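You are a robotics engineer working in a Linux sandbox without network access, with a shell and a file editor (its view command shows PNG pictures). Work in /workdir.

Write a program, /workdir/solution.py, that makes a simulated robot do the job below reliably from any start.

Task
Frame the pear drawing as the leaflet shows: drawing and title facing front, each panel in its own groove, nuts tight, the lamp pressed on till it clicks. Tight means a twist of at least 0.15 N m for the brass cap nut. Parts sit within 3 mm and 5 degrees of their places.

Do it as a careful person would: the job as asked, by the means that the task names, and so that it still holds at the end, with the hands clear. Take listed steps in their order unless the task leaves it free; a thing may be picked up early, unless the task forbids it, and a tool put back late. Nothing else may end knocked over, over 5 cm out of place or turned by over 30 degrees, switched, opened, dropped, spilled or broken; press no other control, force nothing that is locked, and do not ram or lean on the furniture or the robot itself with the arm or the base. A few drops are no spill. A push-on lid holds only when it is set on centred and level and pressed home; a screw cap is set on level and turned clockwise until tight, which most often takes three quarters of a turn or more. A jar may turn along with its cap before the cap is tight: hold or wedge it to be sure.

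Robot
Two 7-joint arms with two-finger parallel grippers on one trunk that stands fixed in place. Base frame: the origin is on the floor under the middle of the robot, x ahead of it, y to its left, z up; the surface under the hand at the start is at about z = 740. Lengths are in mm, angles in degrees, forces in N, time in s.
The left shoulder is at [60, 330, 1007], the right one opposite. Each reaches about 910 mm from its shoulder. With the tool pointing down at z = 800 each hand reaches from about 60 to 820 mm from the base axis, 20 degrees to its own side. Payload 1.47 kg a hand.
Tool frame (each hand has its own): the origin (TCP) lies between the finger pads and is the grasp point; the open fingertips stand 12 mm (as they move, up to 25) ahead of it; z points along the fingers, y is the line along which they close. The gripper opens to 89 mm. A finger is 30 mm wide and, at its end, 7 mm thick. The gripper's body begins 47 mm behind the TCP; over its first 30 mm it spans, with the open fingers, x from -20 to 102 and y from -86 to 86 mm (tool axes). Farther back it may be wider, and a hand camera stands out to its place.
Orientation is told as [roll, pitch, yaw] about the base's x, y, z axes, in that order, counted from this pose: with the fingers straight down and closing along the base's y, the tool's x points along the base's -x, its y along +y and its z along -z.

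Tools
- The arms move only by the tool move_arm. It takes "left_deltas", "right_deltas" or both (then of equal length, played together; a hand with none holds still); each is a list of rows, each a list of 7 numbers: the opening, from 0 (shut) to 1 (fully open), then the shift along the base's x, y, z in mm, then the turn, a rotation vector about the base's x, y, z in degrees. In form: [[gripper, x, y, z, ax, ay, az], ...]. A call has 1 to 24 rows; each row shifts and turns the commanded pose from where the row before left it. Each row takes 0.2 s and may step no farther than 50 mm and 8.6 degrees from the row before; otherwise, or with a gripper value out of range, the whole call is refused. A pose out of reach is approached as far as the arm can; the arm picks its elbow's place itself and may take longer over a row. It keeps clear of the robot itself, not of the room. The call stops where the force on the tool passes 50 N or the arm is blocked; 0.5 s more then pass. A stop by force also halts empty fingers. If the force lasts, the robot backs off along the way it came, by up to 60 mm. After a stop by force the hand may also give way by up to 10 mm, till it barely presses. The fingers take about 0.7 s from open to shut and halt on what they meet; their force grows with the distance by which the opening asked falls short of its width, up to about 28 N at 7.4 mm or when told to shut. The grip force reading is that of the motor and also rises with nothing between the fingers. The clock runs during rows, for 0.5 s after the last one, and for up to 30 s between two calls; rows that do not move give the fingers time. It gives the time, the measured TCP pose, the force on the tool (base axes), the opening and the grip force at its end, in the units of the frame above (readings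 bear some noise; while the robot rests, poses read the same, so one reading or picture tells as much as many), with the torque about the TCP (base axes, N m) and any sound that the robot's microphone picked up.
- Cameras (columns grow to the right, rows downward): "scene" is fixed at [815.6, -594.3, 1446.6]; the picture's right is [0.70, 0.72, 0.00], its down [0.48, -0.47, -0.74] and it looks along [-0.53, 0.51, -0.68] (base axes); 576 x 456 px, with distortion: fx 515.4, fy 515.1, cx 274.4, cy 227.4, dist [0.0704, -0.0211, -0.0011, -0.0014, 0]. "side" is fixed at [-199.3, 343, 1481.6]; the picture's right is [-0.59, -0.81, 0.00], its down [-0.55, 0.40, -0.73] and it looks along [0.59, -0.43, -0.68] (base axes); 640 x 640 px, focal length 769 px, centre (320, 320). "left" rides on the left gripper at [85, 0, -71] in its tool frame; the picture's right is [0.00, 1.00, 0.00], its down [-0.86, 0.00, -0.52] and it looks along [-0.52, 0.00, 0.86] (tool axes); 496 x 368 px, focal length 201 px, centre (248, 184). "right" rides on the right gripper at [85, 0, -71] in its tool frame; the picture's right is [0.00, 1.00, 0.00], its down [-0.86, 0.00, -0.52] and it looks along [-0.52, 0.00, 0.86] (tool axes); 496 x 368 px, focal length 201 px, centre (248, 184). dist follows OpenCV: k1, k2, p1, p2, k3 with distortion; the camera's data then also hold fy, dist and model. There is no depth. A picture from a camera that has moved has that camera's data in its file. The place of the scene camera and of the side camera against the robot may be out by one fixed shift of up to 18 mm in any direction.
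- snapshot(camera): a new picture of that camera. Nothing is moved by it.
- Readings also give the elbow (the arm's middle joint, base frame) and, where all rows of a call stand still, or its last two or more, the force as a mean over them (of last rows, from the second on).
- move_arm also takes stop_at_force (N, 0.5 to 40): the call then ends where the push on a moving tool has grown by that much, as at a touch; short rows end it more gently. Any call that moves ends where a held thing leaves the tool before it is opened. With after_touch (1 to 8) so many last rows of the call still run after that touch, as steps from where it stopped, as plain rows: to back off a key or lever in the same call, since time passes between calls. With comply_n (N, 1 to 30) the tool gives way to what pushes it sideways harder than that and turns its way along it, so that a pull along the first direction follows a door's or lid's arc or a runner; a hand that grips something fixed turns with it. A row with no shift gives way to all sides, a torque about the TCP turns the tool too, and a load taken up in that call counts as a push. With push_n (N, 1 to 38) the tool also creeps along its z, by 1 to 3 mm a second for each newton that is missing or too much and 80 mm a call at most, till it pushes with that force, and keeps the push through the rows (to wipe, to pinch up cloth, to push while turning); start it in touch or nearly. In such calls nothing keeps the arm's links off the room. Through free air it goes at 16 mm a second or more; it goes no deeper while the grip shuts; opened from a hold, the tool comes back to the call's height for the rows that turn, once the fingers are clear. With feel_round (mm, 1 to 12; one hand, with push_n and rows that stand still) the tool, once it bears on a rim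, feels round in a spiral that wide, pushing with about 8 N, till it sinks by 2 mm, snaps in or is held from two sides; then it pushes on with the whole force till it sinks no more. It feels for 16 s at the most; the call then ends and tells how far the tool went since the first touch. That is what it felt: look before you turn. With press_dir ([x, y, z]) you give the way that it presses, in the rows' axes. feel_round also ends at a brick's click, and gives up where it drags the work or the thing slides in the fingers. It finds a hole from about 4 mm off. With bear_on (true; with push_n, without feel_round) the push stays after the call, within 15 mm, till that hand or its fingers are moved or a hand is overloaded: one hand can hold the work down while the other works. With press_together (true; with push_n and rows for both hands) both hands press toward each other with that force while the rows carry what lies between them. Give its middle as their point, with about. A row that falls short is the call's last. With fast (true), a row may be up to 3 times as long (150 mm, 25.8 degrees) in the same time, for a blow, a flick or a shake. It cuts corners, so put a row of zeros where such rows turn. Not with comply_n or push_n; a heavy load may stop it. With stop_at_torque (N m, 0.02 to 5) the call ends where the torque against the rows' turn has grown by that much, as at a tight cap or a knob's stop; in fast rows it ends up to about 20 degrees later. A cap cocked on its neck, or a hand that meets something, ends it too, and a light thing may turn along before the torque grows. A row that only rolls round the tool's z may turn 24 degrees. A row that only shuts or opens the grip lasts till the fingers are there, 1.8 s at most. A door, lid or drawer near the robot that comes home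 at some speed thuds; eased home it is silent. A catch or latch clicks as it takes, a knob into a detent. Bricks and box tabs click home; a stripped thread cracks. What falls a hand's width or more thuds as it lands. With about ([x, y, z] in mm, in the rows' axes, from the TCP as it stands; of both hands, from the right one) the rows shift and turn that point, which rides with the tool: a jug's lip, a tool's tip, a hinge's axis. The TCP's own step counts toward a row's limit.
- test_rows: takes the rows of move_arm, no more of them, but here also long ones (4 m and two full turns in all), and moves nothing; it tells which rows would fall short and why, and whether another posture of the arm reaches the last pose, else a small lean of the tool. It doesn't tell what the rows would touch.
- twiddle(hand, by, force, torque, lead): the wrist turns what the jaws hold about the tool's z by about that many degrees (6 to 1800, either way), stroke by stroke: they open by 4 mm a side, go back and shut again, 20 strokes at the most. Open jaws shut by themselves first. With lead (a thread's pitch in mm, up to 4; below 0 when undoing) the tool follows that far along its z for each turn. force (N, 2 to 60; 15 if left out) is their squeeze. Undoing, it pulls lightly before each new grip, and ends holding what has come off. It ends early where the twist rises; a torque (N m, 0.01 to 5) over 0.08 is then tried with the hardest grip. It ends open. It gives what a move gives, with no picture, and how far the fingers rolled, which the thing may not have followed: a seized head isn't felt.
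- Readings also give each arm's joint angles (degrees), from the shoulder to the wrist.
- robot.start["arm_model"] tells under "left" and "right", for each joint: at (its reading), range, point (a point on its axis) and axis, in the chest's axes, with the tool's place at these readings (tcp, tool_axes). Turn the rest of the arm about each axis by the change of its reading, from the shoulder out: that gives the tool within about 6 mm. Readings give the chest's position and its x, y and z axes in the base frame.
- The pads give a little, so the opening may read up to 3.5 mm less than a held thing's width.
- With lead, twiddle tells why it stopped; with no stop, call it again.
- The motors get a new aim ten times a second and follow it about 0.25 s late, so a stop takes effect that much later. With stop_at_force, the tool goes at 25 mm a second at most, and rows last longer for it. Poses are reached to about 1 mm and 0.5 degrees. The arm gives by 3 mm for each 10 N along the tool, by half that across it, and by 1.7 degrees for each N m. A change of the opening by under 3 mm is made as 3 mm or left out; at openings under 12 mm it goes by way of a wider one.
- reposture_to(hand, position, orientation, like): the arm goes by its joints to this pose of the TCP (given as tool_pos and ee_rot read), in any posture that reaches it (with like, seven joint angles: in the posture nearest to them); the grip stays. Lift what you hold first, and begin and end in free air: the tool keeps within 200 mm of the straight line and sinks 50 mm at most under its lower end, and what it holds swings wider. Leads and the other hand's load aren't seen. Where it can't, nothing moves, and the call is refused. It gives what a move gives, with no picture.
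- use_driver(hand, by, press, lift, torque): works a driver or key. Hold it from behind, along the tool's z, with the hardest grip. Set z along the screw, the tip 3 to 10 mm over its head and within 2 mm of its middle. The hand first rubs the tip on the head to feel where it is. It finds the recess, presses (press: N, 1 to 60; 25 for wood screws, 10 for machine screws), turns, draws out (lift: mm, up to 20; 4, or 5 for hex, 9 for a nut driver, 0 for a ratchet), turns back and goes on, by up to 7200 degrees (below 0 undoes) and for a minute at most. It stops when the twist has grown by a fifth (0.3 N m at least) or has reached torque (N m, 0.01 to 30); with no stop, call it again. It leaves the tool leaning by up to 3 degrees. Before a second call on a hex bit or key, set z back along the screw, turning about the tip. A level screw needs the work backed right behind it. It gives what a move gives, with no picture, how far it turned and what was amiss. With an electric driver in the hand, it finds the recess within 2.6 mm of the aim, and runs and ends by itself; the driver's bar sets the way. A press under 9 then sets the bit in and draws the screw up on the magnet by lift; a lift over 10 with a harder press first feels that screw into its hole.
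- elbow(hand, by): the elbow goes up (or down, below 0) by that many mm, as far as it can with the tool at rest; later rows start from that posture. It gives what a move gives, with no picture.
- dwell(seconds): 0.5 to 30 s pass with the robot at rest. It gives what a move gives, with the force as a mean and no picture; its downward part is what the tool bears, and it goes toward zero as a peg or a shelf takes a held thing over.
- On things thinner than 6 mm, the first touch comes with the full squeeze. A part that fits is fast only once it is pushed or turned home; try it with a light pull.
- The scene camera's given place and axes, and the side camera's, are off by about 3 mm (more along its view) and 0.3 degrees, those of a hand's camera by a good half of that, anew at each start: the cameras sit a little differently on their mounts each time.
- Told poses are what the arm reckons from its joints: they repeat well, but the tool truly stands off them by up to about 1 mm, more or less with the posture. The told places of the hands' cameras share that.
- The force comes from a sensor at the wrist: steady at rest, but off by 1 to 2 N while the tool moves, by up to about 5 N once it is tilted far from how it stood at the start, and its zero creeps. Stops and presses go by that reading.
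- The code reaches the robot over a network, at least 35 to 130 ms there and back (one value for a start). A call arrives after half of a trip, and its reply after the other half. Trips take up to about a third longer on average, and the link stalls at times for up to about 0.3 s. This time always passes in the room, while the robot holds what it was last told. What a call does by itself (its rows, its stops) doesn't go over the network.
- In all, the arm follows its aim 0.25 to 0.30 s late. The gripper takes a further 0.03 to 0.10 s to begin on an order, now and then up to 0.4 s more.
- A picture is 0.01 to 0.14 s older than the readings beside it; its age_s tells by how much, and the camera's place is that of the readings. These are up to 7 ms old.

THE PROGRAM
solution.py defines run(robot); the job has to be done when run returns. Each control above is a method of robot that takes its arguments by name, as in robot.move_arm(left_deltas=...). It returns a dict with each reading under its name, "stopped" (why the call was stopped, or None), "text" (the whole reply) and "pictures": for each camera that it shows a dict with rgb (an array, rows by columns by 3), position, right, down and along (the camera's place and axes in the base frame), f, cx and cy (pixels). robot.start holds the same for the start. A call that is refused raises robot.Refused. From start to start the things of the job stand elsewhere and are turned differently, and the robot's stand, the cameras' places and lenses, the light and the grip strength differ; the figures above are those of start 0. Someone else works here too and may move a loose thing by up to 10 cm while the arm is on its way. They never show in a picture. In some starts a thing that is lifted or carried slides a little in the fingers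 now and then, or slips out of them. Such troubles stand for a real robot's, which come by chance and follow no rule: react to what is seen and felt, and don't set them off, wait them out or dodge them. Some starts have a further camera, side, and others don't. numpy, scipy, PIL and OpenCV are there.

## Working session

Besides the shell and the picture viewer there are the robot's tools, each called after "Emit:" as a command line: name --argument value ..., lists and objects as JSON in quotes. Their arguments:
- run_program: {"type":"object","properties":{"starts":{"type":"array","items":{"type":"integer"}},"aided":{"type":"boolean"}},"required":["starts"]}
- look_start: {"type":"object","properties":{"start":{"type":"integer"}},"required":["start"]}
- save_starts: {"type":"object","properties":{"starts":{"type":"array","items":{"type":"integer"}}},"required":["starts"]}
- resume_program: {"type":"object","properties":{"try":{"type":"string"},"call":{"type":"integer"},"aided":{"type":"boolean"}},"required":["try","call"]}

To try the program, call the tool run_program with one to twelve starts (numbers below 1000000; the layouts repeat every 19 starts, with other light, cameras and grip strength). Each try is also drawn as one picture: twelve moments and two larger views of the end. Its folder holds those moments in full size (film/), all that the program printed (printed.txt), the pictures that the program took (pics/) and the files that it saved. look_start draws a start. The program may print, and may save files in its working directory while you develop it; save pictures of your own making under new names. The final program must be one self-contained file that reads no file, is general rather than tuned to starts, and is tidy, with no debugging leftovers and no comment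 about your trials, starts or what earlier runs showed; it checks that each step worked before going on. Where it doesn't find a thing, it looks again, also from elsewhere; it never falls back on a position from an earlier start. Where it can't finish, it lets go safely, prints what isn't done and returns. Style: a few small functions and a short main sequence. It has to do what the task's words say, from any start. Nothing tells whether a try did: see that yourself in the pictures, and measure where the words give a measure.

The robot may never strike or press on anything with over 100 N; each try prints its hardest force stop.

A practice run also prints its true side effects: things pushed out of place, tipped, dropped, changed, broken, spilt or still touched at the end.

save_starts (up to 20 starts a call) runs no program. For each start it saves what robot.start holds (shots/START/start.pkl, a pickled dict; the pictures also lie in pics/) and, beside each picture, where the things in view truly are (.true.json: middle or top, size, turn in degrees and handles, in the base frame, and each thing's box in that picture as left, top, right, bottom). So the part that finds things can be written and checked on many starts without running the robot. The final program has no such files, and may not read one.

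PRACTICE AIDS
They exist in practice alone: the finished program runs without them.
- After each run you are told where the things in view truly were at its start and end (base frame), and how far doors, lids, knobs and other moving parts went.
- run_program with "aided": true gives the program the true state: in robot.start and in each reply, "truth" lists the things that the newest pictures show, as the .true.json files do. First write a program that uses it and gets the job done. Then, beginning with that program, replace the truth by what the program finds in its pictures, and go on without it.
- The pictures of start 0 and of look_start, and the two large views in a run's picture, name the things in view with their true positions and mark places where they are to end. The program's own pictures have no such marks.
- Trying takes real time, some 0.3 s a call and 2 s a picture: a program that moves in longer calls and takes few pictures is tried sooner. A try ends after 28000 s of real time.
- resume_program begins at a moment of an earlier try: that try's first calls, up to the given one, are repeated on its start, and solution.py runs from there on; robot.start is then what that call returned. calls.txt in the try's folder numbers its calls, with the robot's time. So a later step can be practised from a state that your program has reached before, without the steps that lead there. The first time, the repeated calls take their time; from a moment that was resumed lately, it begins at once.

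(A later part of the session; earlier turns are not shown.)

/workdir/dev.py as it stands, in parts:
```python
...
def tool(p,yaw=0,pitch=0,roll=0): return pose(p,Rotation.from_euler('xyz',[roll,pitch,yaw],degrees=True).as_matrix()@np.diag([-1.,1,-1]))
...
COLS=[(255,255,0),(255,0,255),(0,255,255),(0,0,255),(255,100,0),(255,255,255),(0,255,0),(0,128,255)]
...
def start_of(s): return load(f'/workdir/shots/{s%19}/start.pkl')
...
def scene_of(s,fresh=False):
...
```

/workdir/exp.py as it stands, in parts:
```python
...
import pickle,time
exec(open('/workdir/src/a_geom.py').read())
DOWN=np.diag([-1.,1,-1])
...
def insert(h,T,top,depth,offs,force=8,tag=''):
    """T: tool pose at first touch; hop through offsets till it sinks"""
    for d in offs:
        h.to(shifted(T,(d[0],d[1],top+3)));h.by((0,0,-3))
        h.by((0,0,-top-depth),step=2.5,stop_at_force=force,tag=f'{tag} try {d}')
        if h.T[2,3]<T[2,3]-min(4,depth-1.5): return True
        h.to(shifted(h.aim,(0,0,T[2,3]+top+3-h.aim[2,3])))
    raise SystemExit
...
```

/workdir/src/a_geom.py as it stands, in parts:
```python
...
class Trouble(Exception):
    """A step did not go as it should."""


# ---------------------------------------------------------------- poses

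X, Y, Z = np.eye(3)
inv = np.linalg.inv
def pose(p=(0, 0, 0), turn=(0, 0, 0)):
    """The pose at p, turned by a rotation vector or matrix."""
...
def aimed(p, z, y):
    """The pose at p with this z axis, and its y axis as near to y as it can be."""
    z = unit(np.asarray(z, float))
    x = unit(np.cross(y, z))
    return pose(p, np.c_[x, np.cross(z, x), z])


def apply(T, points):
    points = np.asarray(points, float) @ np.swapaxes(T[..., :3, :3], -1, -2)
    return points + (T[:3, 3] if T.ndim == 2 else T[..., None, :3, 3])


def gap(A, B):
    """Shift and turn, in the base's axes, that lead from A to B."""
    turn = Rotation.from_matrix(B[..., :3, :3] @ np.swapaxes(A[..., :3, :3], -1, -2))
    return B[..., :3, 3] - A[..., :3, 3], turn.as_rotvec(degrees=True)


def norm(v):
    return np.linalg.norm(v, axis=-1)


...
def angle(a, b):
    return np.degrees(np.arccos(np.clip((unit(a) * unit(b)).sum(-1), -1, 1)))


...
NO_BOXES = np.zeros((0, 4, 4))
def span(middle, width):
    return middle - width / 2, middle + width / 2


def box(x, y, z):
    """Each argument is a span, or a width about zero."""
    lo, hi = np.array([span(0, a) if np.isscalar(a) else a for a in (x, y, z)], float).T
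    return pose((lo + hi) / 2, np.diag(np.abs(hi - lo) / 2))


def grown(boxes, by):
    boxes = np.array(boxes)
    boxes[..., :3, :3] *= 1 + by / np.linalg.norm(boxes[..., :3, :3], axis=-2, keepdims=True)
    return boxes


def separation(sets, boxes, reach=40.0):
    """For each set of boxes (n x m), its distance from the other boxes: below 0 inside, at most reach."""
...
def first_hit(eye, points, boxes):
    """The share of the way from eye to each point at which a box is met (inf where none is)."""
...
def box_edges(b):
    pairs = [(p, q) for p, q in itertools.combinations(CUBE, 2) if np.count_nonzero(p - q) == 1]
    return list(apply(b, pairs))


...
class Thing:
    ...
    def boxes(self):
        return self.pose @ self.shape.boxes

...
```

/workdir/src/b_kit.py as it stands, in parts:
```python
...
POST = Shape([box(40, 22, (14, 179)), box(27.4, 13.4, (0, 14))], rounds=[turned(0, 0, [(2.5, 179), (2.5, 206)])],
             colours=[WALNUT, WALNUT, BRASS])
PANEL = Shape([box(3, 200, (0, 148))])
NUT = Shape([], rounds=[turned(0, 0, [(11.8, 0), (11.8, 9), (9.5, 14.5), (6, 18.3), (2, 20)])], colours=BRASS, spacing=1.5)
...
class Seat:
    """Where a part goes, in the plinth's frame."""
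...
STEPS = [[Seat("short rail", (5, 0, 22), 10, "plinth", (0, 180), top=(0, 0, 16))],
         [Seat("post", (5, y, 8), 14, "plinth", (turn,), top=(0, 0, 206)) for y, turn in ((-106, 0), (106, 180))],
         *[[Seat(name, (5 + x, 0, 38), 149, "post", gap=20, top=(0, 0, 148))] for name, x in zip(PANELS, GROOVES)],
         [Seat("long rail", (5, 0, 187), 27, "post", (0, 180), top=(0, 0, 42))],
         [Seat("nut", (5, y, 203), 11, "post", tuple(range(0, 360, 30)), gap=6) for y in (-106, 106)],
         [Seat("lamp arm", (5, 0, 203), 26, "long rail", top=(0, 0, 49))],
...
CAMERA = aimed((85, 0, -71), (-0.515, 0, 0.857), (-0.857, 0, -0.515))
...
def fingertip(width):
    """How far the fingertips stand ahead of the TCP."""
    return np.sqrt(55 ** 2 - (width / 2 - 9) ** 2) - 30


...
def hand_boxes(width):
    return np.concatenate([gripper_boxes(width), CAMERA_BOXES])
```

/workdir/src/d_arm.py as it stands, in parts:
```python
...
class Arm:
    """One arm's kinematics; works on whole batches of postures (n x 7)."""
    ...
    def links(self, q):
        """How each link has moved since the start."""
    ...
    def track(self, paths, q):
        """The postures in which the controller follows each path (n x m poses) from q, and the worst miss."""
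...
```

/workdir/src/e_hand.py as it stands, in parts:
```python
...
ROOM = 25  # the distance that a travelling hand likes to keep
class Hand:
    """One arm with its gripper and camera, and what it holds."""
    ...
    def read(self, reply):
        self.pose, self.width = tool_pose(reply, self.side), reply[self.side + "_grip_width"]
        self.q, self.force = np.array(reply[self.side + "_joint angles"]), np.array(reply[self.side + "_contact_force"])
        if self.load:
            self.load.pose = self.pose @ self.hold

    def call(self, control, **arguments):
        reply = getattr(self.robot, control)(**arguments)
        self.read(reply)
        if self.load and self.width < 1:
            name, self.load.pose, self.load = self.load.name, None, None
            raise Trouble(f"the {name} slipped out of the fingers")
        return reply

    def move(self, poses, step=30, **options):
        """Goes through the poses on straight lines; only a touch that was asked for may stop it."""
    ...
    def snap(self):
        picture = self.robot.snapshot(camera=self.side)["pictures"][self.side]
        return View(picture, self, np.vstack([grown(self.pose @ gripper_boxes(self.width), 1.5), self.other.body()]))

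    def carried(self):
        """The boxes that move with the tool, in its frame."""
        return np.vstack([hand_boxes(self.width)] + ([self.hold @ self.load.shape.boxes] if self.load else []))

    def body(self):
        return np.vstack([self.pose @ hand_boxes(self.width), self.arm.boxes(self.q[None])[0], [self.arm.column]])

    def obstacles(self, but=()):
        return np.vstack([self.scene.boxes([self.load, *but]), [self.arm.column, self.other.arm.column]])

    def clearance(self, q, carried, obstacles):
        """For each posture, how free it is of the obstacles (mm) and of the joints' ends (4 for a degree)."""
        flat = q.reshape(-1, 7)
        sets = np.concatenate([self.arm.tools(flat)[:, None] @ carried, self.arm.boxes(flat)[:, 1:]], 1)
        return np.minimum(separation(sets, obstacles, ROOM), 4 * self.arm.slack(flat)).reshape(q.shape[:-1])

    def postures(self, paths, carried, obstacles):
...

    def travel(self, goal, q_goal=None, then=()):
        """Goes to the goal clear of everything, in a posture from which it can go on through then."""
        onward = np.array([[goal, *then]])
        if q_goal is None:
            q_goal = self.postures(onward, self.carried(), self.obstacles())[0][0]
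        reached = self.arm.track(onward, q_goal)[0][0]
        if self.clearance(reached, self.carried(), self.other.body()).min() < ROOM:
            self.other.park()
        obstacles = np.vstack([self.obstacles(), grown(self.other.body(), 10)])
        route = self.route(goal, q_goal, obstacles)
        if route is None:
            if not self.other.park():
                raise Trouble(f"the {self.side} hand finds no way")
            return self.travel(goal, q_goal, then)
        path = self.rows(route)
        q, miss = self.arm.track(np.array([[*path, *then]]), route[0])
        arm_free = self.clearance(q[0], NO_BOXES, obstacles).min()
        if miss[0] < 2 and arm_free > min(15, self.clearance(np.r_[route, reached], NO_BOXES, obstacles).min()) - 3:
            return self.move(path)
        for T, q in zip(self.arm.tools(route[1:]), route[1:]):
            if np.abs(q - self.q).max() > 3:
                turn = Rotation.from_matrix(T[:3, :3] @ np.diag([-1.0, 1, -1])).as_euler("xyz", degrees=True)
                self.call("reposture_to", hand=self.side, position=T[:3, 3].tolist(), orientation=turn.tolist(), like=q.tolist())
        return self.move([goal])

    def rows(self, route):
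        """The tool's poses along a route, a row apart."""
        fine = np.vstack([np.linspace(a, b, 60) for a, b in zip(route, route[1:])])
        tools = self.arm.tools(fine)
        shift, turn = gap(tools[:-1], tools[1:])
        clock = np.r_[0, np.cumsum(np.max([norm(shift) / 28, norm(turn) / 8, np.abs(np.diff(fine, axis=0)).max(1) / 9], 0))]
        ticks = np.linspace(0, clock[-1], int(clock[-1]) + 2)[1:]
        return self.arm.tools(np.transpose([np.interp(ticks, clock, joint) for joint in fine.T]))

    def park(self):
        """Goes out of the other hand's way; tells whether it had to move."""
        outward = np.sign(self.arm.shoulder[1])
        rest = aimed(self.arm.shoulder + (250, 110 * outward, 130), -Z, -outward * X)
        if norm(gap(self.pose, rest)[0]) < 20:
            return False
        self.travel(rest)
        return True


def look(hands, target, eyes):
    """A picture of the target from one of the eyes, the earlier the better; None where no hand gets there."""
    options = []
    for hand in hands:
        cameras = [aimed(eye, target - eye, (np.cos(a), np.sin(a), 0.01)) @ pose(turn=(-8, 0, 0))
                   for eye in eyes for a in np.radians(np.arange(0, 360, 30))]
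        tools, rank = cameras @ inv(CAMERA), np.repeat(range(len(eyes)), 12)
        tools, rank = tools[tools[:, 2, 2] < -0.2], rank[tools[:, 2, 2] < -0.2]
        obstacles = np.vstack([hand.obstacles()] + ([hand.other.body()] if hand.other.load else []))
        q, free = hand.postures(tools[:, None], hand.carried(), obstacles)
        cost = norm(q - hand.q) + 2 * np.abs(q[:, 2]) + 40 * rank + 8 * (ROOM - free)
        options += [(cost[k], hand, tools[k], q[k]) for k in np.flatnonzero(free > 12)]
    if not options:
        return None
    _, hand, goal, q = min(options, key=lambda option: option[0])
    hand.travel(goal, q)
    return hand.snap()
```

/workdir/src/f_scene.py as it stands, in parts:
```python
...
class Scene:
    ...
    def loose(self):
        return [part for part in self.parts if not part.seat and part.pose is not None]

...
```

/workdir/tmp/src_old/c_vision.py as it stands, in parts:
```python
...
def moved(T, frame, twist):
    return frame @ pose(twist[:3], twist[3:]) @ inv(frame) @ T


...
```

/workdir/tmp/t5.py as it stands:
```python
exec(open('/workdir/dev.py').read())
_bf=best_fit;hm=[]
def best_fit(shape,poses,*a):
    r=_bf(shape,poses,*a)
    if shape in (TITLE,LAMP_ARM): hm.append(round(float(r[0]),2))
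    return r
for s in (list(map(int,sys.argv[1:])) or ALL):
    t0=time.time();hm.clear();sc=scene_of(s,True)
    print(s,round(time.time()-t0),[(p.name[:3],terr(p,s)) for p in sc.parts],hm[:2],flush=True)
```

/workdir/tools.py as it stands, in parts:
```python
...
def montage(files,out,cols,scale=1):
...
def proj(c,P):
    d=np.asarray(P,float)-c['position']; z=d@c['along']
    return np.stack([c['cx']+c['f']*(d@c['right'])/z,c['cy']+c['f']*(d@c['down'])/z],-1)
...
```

```bash
cd /workdir; cp -r src tmp/src_ctx3; python - <<'E'
import re
s=open('src/e_hand.py').read()
s=s.replace('''    def obstacles(self, but=()):
        return np.vstack([self.scene.boxes([self.load, *but]), [self.arm.column, self.other.arm.column]])
''','''    def swept(self, path):
        """The room that hand and arm take on a path from here."""
        q = self.arm.track(np.array([path]), self.q)[0][0]
        return np.vstack([*np.array(path)[:, None] @ self.carried(), *self.arm.boxes(q)])

    def obstacles(self, *but):
        return np.vstack([self.scene.boxes(self.load, *but), [self.arm.column, self.other.arm.column]])
''')
a=s.index('    def travel(self');b=s.index('    def rows(self')
s=s[:a]+'''    def travel(self, goal, q_goal, then=()):
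        """Goes to the goal clear of everything, in a posture like q_goal, from which it can go on through then."""
        onward = self.arm.track(np.array([[goal, *then]]), q_goal)[0][0]
        if not self.other.load and self.clearance(onward, self.carried(), self.other.body(), False).min() < ROOM:
            self.other.park()
        if not self.go(goal, onward, then) and (self.other.load or not self.other.park() or not self.go(goal, onward, then)):
            raise Trouble(f"the {self.side} hand finds no way")

    def go(self, goal, onward, then=()):
        """Follows a route to the goal, if there is one: by rows where they keep the arm clear, else by its joints."""
        obstacles = np.vstack([self.obstacles(), grown(self.other.body(), 10)])
        route = self.route(goal, onward[0], obstacles)
        if route is None:
            return False
        path = self.rows(route)
        q, miss = self.arm.track(np.array([[*path, *then]]), route[0])
        wanted = min(15, self.clearance(np.r_[route, onward], NO_BOXES, obstacles).min()) - 3
        if miss[0] > 2 or self.clearance(q[0], NO_BOXES, obstacles).min() < wanted:
            for T, q in zip(self.arm.tools(route[1:]), route[1:]):
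                if np.abs(q - self.q).max() > 3:
                    turn = Rotation.from_matrix(T[:3, :3] @ np.diag([-1.0, 1, -1])).as_euler("xyz", degrees=True)
                    self.call("reposture_to", hand=self.side, position=T[:3, 3].tolist(), orientation=turn.tolist(), like=q.tolist())
            path = [goal]
        self.move(path)
        return True

'''+s[b:]
a=s.index('    def park(self')
s=s[:a]+'''    def park(self):
        """Goes out of the other hand's way; tells whether it moved."""
        outward = np.sign(self.arm.shoulder[1])
        rests = np.array([aimed(self.arm.shoulder + (x, y * outward, 150), -Z, -outward * X) for x, y in ((250, 110), (130, 220))])
        q, free = self.postures(rests[:, None], self.carried(), np.vstack([self.obstacles(), self.other.body()]))
        k = free.argmax()
        return norm(gap(self.pose, rests[k])[0]) > 20 and self.go(rests[k], q[k:k + 1])


def look(hands, target, eyes, avoid=NO_BOXES):
    """A picture of the target from one of the eyes, the earlier the better; None where no hand gets there."""
    cameras = [aimed(eye, target - eye, (np.cos(a), np.sin(a), 0.01)) @ pose(turn=(-8, 0, 0))
               for eye in eyes for a in np.radians(np.arange(0, 360, 30))]
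    tools, rank = cameras @ inv(CAMERA), np.repeat(np.arange(len(eyes)), 12)
    tools, rank = tools[tools[:, 2, 2] < -0.2], rank[tools[:, 2, 2] < -0.2]
    options = []
    for hand in hands:
        q, free = hand.postures(tools[:, None], hand.carried(), np.vstack([hand.obstacles(), grown(avoid, 15)]))
        cost = norm(q - hand.q) + 2 * np.abs(q[:, 2]) + 40 * rank + 8 * (ROOM - free)
        options += [(cost[k], hand, tools[k], q[k]) for k in np.flatnonzero(free > 12)]
    for _, hand, goal, q in sorted(options, key=lambda option: option[0])[:3]:
        try:
            hand.travel(goal, q)
            return hand.snap()
        except NoWay:
            continue
    return None
'''
s=s.replace('raise Trouble(f"the {self.side} hand finds no way")','raise NoWay(f"the {self.side} hand finds no way")')
s=s.replace('''    def clearance(self, q, carried, obstacles):
        """For each posture, how free it is of the obstacles (mm) and of the joints' ends (4 for a degree)."""
        flat = q.reshape(-1, 7)
        sets = np.concatenate([self.arm.tools(flat)[:, None] @ carried, self.arm.boxes(flat)[:, 1:]], 1)
        return np.minimum(separation(sets, obstacles, ROOM), 4 * self.arm.slack(flat)).reshape(q.shape[:-1])
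''','''    def clearance(self, q, carried, obstacles, joints=True):
        """For each posture, how free it is of the obstacles (mm) and of the joints' ends (4 for a degree)."""
        flat = q.reshape(-1, 7)
        sets = np.concatenate([self.arm.tools(flat)[:, None] @ carried, self.arm.boxes(flat)[:, 1:]], 1)
        slack = 4 * self.arm.slack(flat) if joints else ROOM
        return np.minimum(separation(sets, obstacles, ROOM), slack).reshape(q.shape[:-1])
''')
s=s.replace('picture = self.robot.snapshot(camera=self.side)["pictures"][self.side]','picture = self.call("snapshot", camera=self.side)["pictures"][self.side]')
open('src/e_hand.py','w').write(s)
s=open('src/a_geom.py').read()
s=s.replace('''    """A step did not go as it should."""
''','''    """A step did not go as it should."""


class NoWay(Trouble):
    """A hand has no free way to where it should go."""
''')
s=s.replace('''def apply(T, points):''','''def raised(T, by):
    return pose(by * Z) @ T


def apply(T, points):''')
open('src/a_geom.py','w').write(s)
E
cat > src/g_plan.py <<'E'


# ---------------------------------------------------------------- choosing grasps

PLAY = 12  # how much wider than a part the fingers come to it
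APPROACH = 60  # how far back along the fingers that way begins
HOVER = 25  # how far over a rim a part is first measured
PAD = np.array([(x, 0, z) for x in range(-14, 15, 2) for z in range(-35, 0, 2)])
REST = Seat("rest", (0, 0, 0), 0, "table")


@dataclass
class Plan:
    """How a part gets from where it lies to a seat or a rest."""
    cost: float
    hand: Hand
    part: Thing
    tool: np.ndarray  # in the part's frame
    width: float
    seat: Seat
    goal: np.ndarray
    postures: list  # to come to the part in, and to hover over the goal in


def fingertip_poses(half, across):
    """Poses of the fingertips' middle that straddle a box: from all round, at several places and depths."""
    poses = []
    for turn, y in itertools.product(range(0, 360, 15), (across, -across)):
        T = pose(turn=turn * across) @ aimed((0, 0, 0), np.roll(across, 1), y)
        for x in np.linspace(-0.8, 0.8, 9) * (np.abs(T[:3, 0]) @ half):
            entry = 400 * first_hit(apply(T, (x, 0, -200)), apply(T, [(x, 0, 200)]), [np.diag([*half, 1])])[0] - 200
            poses += [T @ pose((x, 0, entry + depth)) for depth in (5, 8, 11, 13, 16, 20, 26, 34)]
    return np.array(poses)


@functools.cache
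def grasps(shape):
    """For each way across a shape: its width, tool poses in the shape's frame, and how poorly each holds."""
    half = np.diag(shape.boxes[0])[:3]
    if shape is NUT:
        tips = np.array([pose(3 * Z, turn * Z) @ aimed((0, 0, 0), -Z, Y) for turn in range(0, 360, 30)])
        return [(2 * half[0], tips @ pose(-fingertip(2 * half[0]) * Z), np.zeros(len(tips)))]
    ways = []
    for across in np.eye(3)[half < 33]:
        width, tips = 2 * half @ across, pose(shape.middle) @ fingertip_poses(half, across)
        pads = apply(tips, PAD)
        on = (np.abs(pads - shape.middle) < half).all(-1)
        area, contact = 4.0 * on.sum(1) + 1, (pads * on[..., None]).sum(1) / (on.sum(1)[:, None] + 1e-9)
        poorness = 200 / np.sqrt(area) + (norm(contact[:, :2]) / 10) ** 2 + (norm(contact - shape.middle) / 25) ** 2
        tools = tips @ pose(-fingertip(width) * Z)
        ok = (area > 20) & (hand_room(tools, width, [], shape.boxes) > 3)
        ways.append((width, tools[ok], poorness[ok]))
    return ways


def hand_room(tools, width, rises, obstacles):
    """How free the hand is as it comes open to each tool pose, and shut at these heights over it."""
    room = np.full(len(tools), 10.0)
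    stations = [(tools @ pose(-back * Z), width + PLAY) for back in (0, 20, 45)] + [(raised(tools, rise), width) for rise in rises]
    for poses, opening in stations:
        k = np.flatnonzero(room > 0)
        room[k] = np.minimum(room[k], separation(poses[k, None] @ hand_boxes(opening), obstacles, 10))
    return room


def end_cost(tools, width, rise, obstacles):
    """What it costs to hold a part with these tool poses at one end of its way: for the tool's lean and for lack of room."""
    lean = angle(tools[:, :3, 2], -Z)
    k = np.flatnonzero(lean < 95)
    room = np.zeros(len(tools))
    room[k] = hand_room(tools[k], width, np.linspace(0, rise, 2 + int(rise // 50)), obstacles)
    return np.where(room > 1.2, (lean / 30) ** 2 + 10 / np.maximum(room, 1), np.inf)


def arm_cost(hand, paths, obstacles):
    """The postures in which to begin the paths, and what they cost for lack of room and for a strained wrist."""
    q, free = hand.postures(paths, NO_BOXES, obstacles)
    strain = np.abs(q[:, 2]) / 40 + 3 * (q[:, 6] / 150) ** 4 + 2 * (q[:, 4] / 120) ** 2 + 8 * np.exp(-(q[:, 5] / 15) ** 2)
    return q, np.where(free > 6, ((ROOM - free) / 6) ** 2 + strain, np.inf)


def shortlist(tools, cost):
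    """The cheapest two of the tool poses that are turned alike."""
    order, kinds = np.argsort(cost), {}
    for k in order[np.isfinite(cost[order])]:
        kinds.setdefault((tools[k, :3, :3].round(2) + 0).tobytes(), []).append(k)
    return np.array([k for kind in kinds.values() for k in kind[:2]], int)


def lift_for(part):
    return 165 if part.shape is PANEL else 45


def best_plan(hands, part, start, places, ways=None):
    """The cheapest plan from the start (None: it is held already) to one of the places, each a seat and a pose."""
    obstacles, plans = hands[0].obstacles(part), [None]
    for width, tools, poorness in ways or grasps(part.shape):
        at_start = poorness + (0 if start is None else end_cost(start @ tools, width, lift_for(part), obstacles))
        tools, at_start = tools[np.isfinite(at_start)], at_start[np.isfinite(at_start)]
        for seat, goal in places:
            down, rise = raised(goal, seat.gap), seat.depth + HOVER - seat.gap
            cost = at_start + end_cost(down @ tools, width, rise, obstacles)
            k = shortlist(tools, cost)
            ends = [(raised(down @ tools[k], rise), down @ tools[k], down @ tools[k] @ pose(-APPROACH * Z))]
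            if start is not None:
                ends.insert(0, (start @ tools[k] @ pose(-APPROACH * Z), start @ tools[k], raised(start @ tools[k], lift_for(part))))
            for hand in hands if len(k) else ():
                postures, costs = zip(*[arm_cost(hand, np.stack(end, 1), obstacles) for end in ends])
                total = cost[k] + sum(costs) + norm(postures[0] - postures[-1]) / 100
                j = total.argmin()
                plans.append(Plan(total[j], hand, part, tools[k[j]], width, seat, goal, [q[j] for q in postures]))
    return cheapest(plans)


def cheapest(plans):
    return min((plan for plan in plans if plan and np.isfinite(plan.cost)), key=lambda plan: plan.cost, default=None)
E
cat > tmp/p1.py <<'E'
from dev import *
class FakeRobot:
    def __init__(s,st): s.start=st
def setup(s):
    sc=scene_of(s);r=FakeRobot(start_of(s));hs=[Hand(r,k,sc) for k in('left','right')];hs[0].other,hs[1].other=hs[1],hs[0]
    return sc,hs
def show(p):
    if p is None: return 'NONE'
    a,b=p.part.pose@p.tool,p.goal@p.tool
    return f"{p.hand.side[0]} c{p.cost:.0f} w{p.width:.0f} lean {angle(a[:3,2],-Z):.0f}/{angle(b[:3,2],-Z):.0f} tip{apply(p.tool,(0,0,fingertip(p.width))).round()} seat{p.seat.at[1]}"
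if __name__=='__main__':
  for s in map(int,sys.argv[1:]):
    sc,hs=setup(s);print('==',s,sc.board[:2,3].round())
    for step in STEPS:
        seats=list(step)
        while seats:
            t=time.time()
            parts=[p for p in sc.loose() if p.name==seats[0].name]
            p=cheapest([best_plan(hs,part,part.pose,[(seat,G) for seat in seats for G in seat.poses(sc.board)]) for part in parts])
            if len(sys.argv)<4 or p is None or p.cost>32: print(f'  {seats[0].name:14}',show(p),f'{time.time()-t:.1f}s')
            if p is None:
                part=(parts or [q for q in sc.parts if q.name==seats[0].name and not q.seat])[0];seat=seats[0];G=seat.poses(sc.board)[0]
            else: part,seat,G=p.part,p.seat,p.goal
            part.pose,part.seat=G,seat;seats.remove(seat)
E
PYTHONPATH=. python tmp/p1.py 0 16
```

```text
Traceback (most recent call last):
  File "/workdir/tmp/p1.py", line 1, in <module>
    from dev import *
  File "/workdir/dev.py", line 3, in <module>
    for _f in sorted(glob.glob('/workdir/src/*.py')): exec(compile(open(_f).read(),_f,'exec'))
                                                      ~~~~^^^^^^^^^^^^^^^^^^^^^^^^^^^^^^^^^^^^
  File "/workdir/src/a_geom.py", line 11, in <module>
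    import cv2
ModuleNotFoundError: No module named 'cv2'
```

```bash
cd /workdir; head -3 tmp/t5.py; sed -i '1i import sys;sys.path.insert(0,"/workdir")' tmp/p1.py; python tmp/p1.py 0 16
```

```text
exec(open('/workdir/dev.py').read())
_bf=best_fit;hm=[]
def best_fit(shape,poses,*a):
== 0 [399. -94.]
  short rail     l c15 w40 lean 8/0 tip[ 0. -0.  5.] seat0 1.0s
  post           l c26 w40 lean 45/45 tip[ 0.  3. 62.] seat106 1.8s
  post           NONE 0.5s
  backing board  l c14 w3 lean 1/0 tip[  0.   0. 114.] seat0 0.7s
  pear drawing   r c20 w3 lean 0/0 tip[  0.   0. 135.] seat0 0.4s
  window mount   r c20 w3 lean 1/0 tip[  0.   0. 135.] seat0 0.5s
  clear pane     r c21 w3 lean 0/0 tip[  0.   0. 135.] seat0 0.5s
  long rail      l c14 w40 lean 3/0 tip[ 0. -0.  5.] seat0 1.0s
  nut            r c5 w24 lean 0/0 tip[0. 0. 3.] seat-106 2.4s
  nut            NONE 0.7s
  lamp arm       r c14 w12 lean 0/0 tip[-9.  0. 36.] seat0 1.5s
  lamp           r c16 w22 lean 0/0 tip[ 0. -0.  5.] seat0 1.1s
  title          r c70 w60 lean 45/45 tip[ 2.  0. 22.] seat0 1.3s
== 16 [400. -44.]
  short rail     r c16 w40 lean 3/0 tip[0. 0. 8.] seat0 0.5s
  post           r c15 w22 lean 30/30 tip[ -7.   0. 109.] seat106 2.1s
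  post           r c26 w22 lean 31/60 tip[ -9.   0. 147.] seat-106 0.6s
  backing board  l c14 w3 lean 1/0 tip[  0.   0. 114.] seat0 0.4s
  pear drawing   l c21 w3 lean 2/0 tip[  0.   0. 135.] seat0 0.4s
  window mount   r c20 w3 lean 1/0 tip[  0.   0. 135.] seat0 0.5s
  clear pane     l c21 w3 lean 0/0 tip[  0.   0. 135.] seat0 0.5s
  long rail      l c15 w40 lean 1/0 tip[ 0. -0.  5.] seat0 0.5s
  nut            r c5 w24 lean 0/0 tip[0. 0. 3.] seat-106 3.2s
  nut            NONE 0.9s
  lamp arm       r c14 w12 lean 0/0 tip[-9.  0. 36.] seat0 0.8s
  lamp           l c19 w22 lean 15/15 tip[ 0. -0.  8.] seat0 0.7s
  title          NONE 0.6s
```

```bash
cd /workdir; cat > tmp/p2.py <<'E'
exec(open('/workdir/tmp/p1.py').read().split("if __name__")[0])
sc,hs=setup(0)
for p in sc.parts:
    if p.name=='nut':
        w,tools,_=grasps(NUT)[0]
        print(pr(p.pose),hand_room(p.pose@tools,w,[0,45],hs[0].obstacles(p)))
print(pr(sc.board))
for p in sc.parts:
    if p.name=='post':
        print(pr(p.pose),p.pose[:3,:3].round(2))
        for w,tools,_ in grasps(POST):
            print(w,len(tools),np.isfinite(end_cost(p.pose@tools,w,45,hs[0].obstacles(p))).sum())
E
python tmp/p2.py
```

```text
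[371.1, -335.2, 746.0, -0.0, -0.0, -0.1] [ 0. -1.  3.  3.  3. -1.  0. -1.  3.  3.  3. -1.]
[369.8, -294.6, 746.0, -0.0, -0.0, -0.0] [ 0. -1.  3.  3.  3. -1.  0. -1.  3.  3.  3. -1.]
[399.5, -94.0, 746.0, 0.0, 0.0, 0.0]
[300.3, -513.3, 758.5, -88.7, -19.2, 24.4] [[ 0.88 -0.05 -0.47]
 [ 0.47 -0.02  0.88]
 [-0.06 -1.    0.  ]]
40.0 2728 441
22.0 2900 0
[554.6, -239.1, 751.2, 6.4, -126.2, -127.0] [[-1.   -0.04 -0.06]
 [-0.06 -0.01  1.  ]
 [-0.04  1.    0.01]]
40.0 2728 348
22.0 2900 0
```

```bash
cd /workdir; cat > tmp/p2.py <<'E'
exec(open('/workdir/tmp/p1.py').read().split("if __name__")[0])
sc,hs=setup(0)
for step in STEPS[:7]:
    for seat in step:
        part=[q for q in sc.parts if q.name==seat.name and not q.seat][0];part.pose,part.seat=seat.poses(sc.board)[0],seat
w,tools,_=grasps(NUT)[0]
for p in sc.parts:
  if p.name=='nut':
    for seat in STEPS[7]:
        G=raised(seat.poses(sc.board)[0],6)
        print(hand_room(G@tools,w,[0,30],hs[0].obstacles(p)))
        pl=best_plan(hs,p,p.pose,[(seat,G) for G in seat.poses(sc.board)]);print(show(pl))
E
python tmp/p2.py
```

```text
[8. 8. 8. 8. 8. 8. 8. 8. 8. 8. 8. 8.]
r c5 w24 lean 0/0 tip[0. 0. 3.] seat-106
[8. 8. 8. 8. 8. 8. 8. 8. 8. 8. 8. 8.]
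r c5 w24 lean 0/0 tip[0. 0. 3.] seat106
[8. 8. 8. 8. 8. 8. 8. 8. 8. 8. 8. 8.]
r c7 w24 lean 0/0 tip[0. 0. 3.] seat-106
[8. 8. 8. 8. 8. 8. 8. 8. 8. 8. 8. 8.]
r c7 w24 lean 0/0 tip[0. 0. 3.] seat106
```

```bash
cd /workdir; cat >> tmp/p2.py <<'E'
n=[p for p in sc.parts if p.name=='nut']
pl=best_plan(hs,n[0],n[0].pose,[(STEPS[7][0],G) for G in STEPS[7][0].poses(sc.board)])
n[0].pose,n[0].seat=pl.goal,pl.seat
print(pr(pl.goal))
p=n[1];seat=STEPS[7][1];G=raised(seat.poses(sc.board)[0],6)
print(hand_room(G@tools,w,[0,30],hs[0].obstacles(p)),hand_room(p.pose@tools,w,[0,30],hs[0].obstacles(p)))
print(show(best_plan(hs,p,p.pose,[(seat,G) for G in seat.poses(sc.board)])))
E
python tmp/p2.py | tail -3
```

```text
[404.6, -200.0, 949.0, 0.0, 0.0, 30.0]
[8. 8. 8. 8. 8. 8. 8. 8. 8. 8. 8. 8.] [  3.   3.   3.   3.   3.   3.   3.   3. -20.  -3.   3.   3.]
NONE
```

```bash
cd /workdir; cat >> tmp/p2.py <<'E'
_a=arm_cost
def arm_cost(h,paths,o):
    q,c=_a(h,paths,o);print(h.side,paths[0,1,:3,3].round(),c.round(),h.postures(paths,NO_BOXES,o)[1].round());return q,c
best_plan(hs,p,p.pose,[(seat,seat.poses(sc.board)[0])])
E
python tmp/p2.py | tail -4
```

```text
r c7 w24 lean 0/0 tip[0. 0. 3.] seat106
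[404.6, -200.0, 949.0, 0.0, 0.0, 30.0]
[8. 8. 8. 8. 8. 8. 8. 8. 8. 8. 8. 8.] [  3.   3.   3.   3.   3.   3.   3.   3. -20.  -3.   3.   3.]
NONE
```

```bash
cd /workdir; sed -i '1,2d' tmp/p1.py; sed -i "1i exec(open('/workdir/dev.py').read())" tmp/p1.py; python tmp/p2.py | tail -4
```

```text
left [ 370. -295.  774.] [inf inf inf inf inf inf inf inf inf inf] [2. 2. 2. 2. 2. 2. 2. 2. 2. 2.]
left [404.  12. 983.] [2. 1. 0. 0. 0. 0. 0. 0. 4. 5.] [25. 25. 25. 25. 25. 25. 25. 25. 25. 25.]
right [ 370. -295.  774.] [inf inf inf inf inf inf inf inf inf inf] [4. 4. 4. 4. 4. 4. 4. 4. 4. 4.]
right [404.  12. 983.] [2. 4. 4. 2. 1. 0. 0. 0. 0. 1.] [25. 25. 25. 25. 25. 25. 25. 25. 25. 25.]
```

```bash
cd /workdir; cat > tmp/a1.py <<'E'
exec(open('/workdir/dev.py').read())
from tools import proj
def draw(s,cam,sc=1.5):
    st=start_of(s)
    if cam not in st['pictures']: return None
    c=st['pictures'][cam];im=cv2.resize(c['rgb'][...,::-1].copy(),None,fx=sc,fy=sc,interpolation=cv2.INTER_CUBIC)
    for side in('left','right'):
        a=Arm(st,side);B=a.boxes(np.array([st[side+'_joint angles']]))[0]
        for k,b in enumerate(B[1:]):
            for e in box_edges(b):
                if ((e-c['position'])@c['along']).min()<20: continue
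                p=(proj(c,e)*sc).astype(int);cv2.line(im,tuple(p[0].tolist()),tuple(p[1].tolist()),COLS[k],1)
    return im
if __name__=='__main__':
    ims=[draw(s,'side',1.2) for s in range(19)];print([s for s in range(19) if ims[s] is not None])
    ims=[i for i in ims if i is not None]
    montage(ims[:4],'tmp/m1.png',2)
    st=start_of(0);a=Arm(st,'right');print(a.points,a.axes,a.tool)
E
python tmp/a1.py
```

```text
[0, 1, 2, 3, 4, 5, 6, 7, 8, 9, 10, 11, 12, 13, 14, 15, 16, 17, 18]
[[  60.23 -330.08 1006.9 ]
 [  60.23 -330.08 1006.9 ]
 [  50.17 -418.78 1286.  ]
 [  94.86 -393.06 1295.8 ]
 [ 379.28 -194.65 1240.5 ]
 [ 379.28 -194.65 1240.5 ]
 [ 438.86 -147.52 1143.4 ]] [[ 0.    0.    1.  ]
 [-0.99  0.11  0.  ]
 [-0.03 -0.3   0.95]
 [-0.52  0.82  0.24]
 [ 0.73  0.58 -0.36]
 [-0.62  0.79  0.  ]
 [-0.    0.   -1.  ]] [[  -1.      0.     -0.    438.56]
 [   0.      1.      0.   -147.32]
 [   0.      0.     -1.    993.6 ]
 [   0.      0.      0.      1.  ]]
```

View /workdir/tmp/m1.png

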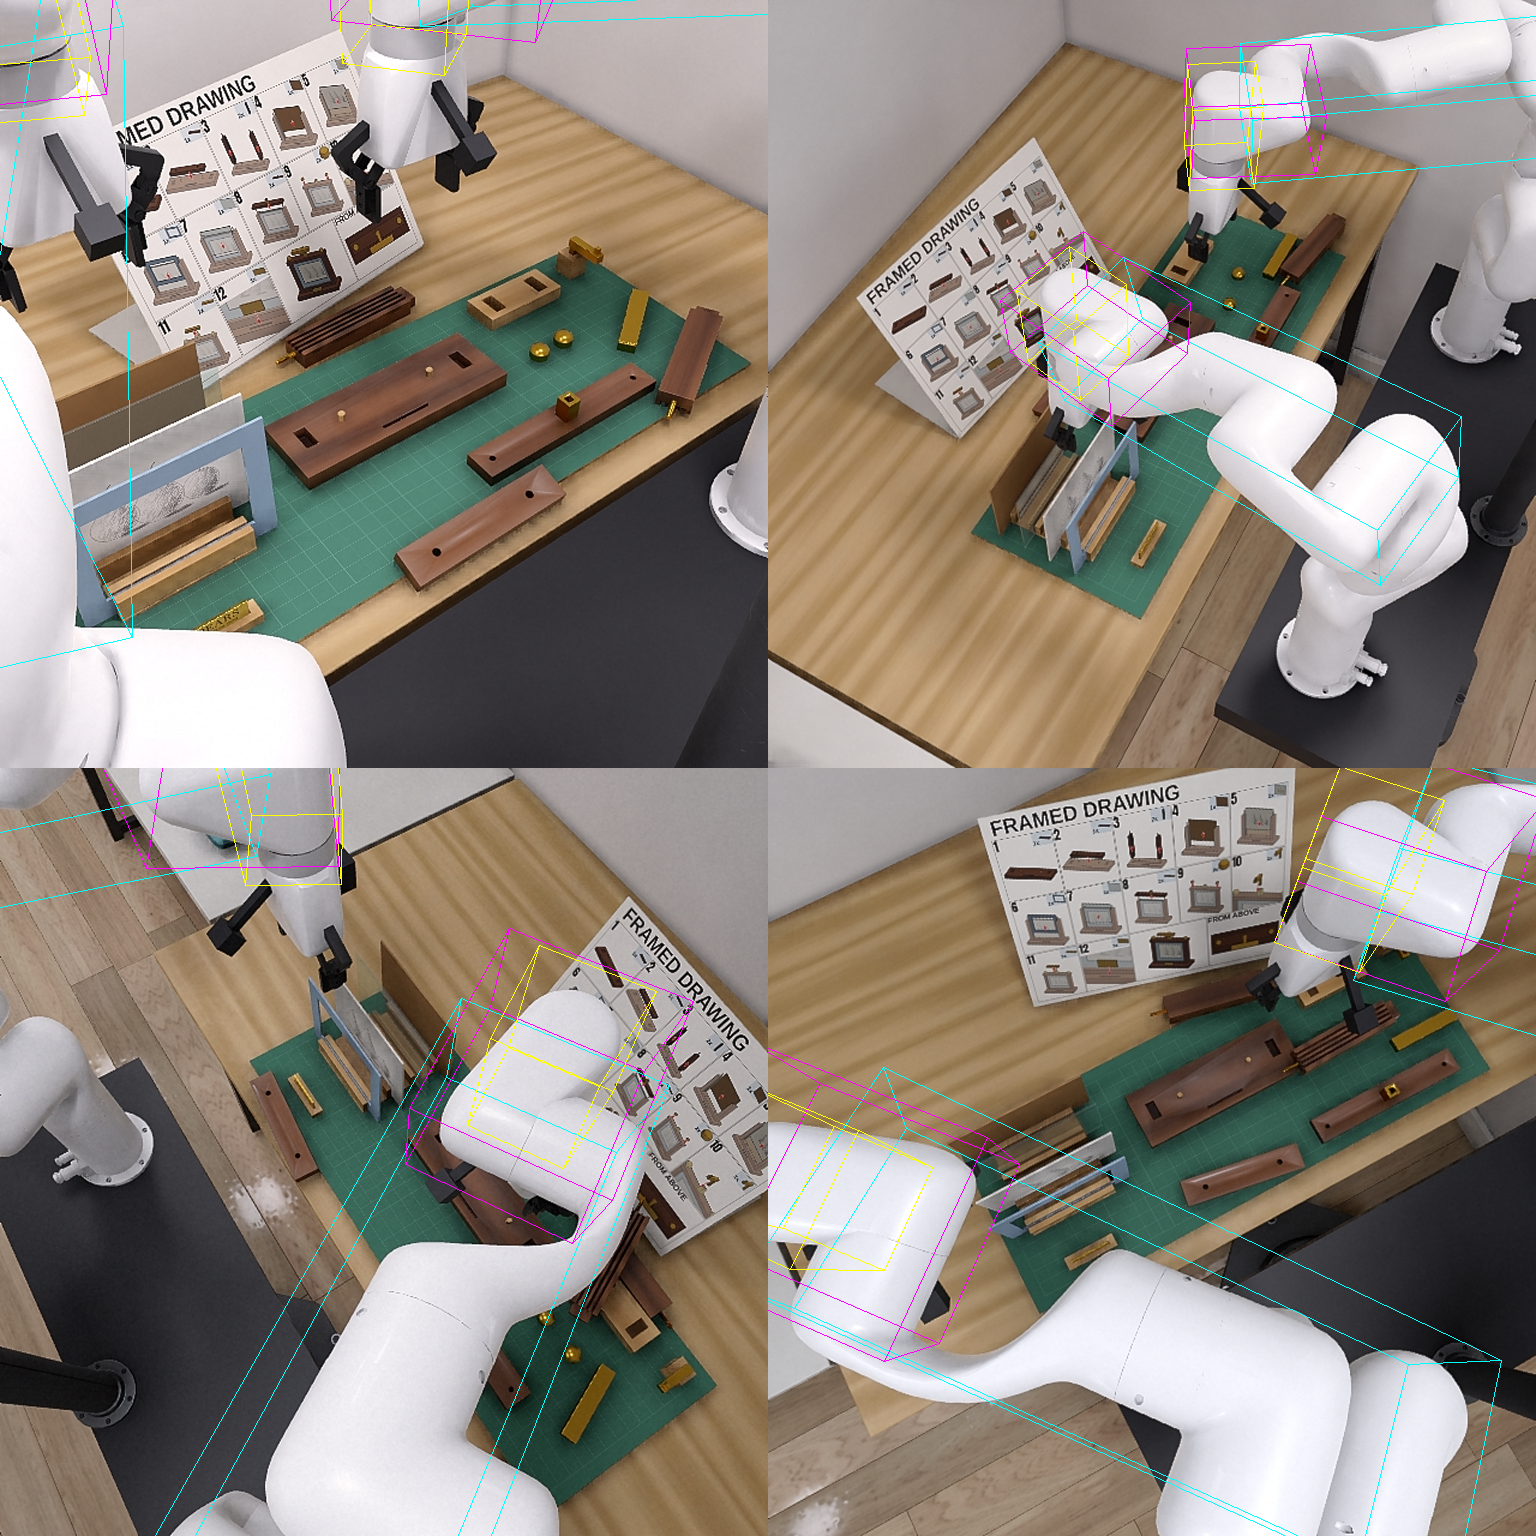

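```bash
cd /workdir; cat > tmp/a2.py <<'E'
exec(open('/workdir/tmp/a1.py').read().split("if __name__")[0])
_i=Arm.__init__
def init(self,start,side):
    _i(self,start,side)
    P,A=self.points,self.axes
    elbow,forearm,wrist=aimed(P[5],A[4],A[3]),aimed(P[5],A[4],A[5]),aimed(P[5],self.tool[:3,2],A[5])
    print(apply(inv(elbow),P[3]).round(),apply(inv(wrist),P[6]).round(),(A[6]@self.tool[:3,2]).round(1))
    self.b2=[(3,elbow@box(84,84,(-385,-120))),(3,elbow@box((-42,120),(-45,45),(-385,-300))),(4,forearm@box(70,(-100,-30),(-150,35))),
      (5,wrist@box(80,(-95,48),80)),(5,wrist@box(span(apply(inv(wrist),P[6])[0],80),80,(-45,100)))]
Arm.__init__=init
Arm.boxes=lambda s,q:np.stack([s.links(q)[:,0]]+[s.links(q)[:,j]@b for j,b in s.b2],1)
ims=[draw(s,'side',1.2) for s in (1,2,3,4)]
montage(ims[:4],'tmp/m1.png',2)
E
python tmp/a2.py | head -4
```

```text
[-77.  -0. 343.] [-76.  -0.  97.] -1.0
[  77.   -0. -342.] [-76.  -0.  97.] 1.0
[-77.  -0. 343.] [-76.   0.  97.] -1.0
[  78.   -0. -342.] [-76.  -0.  97.] 1.0
```

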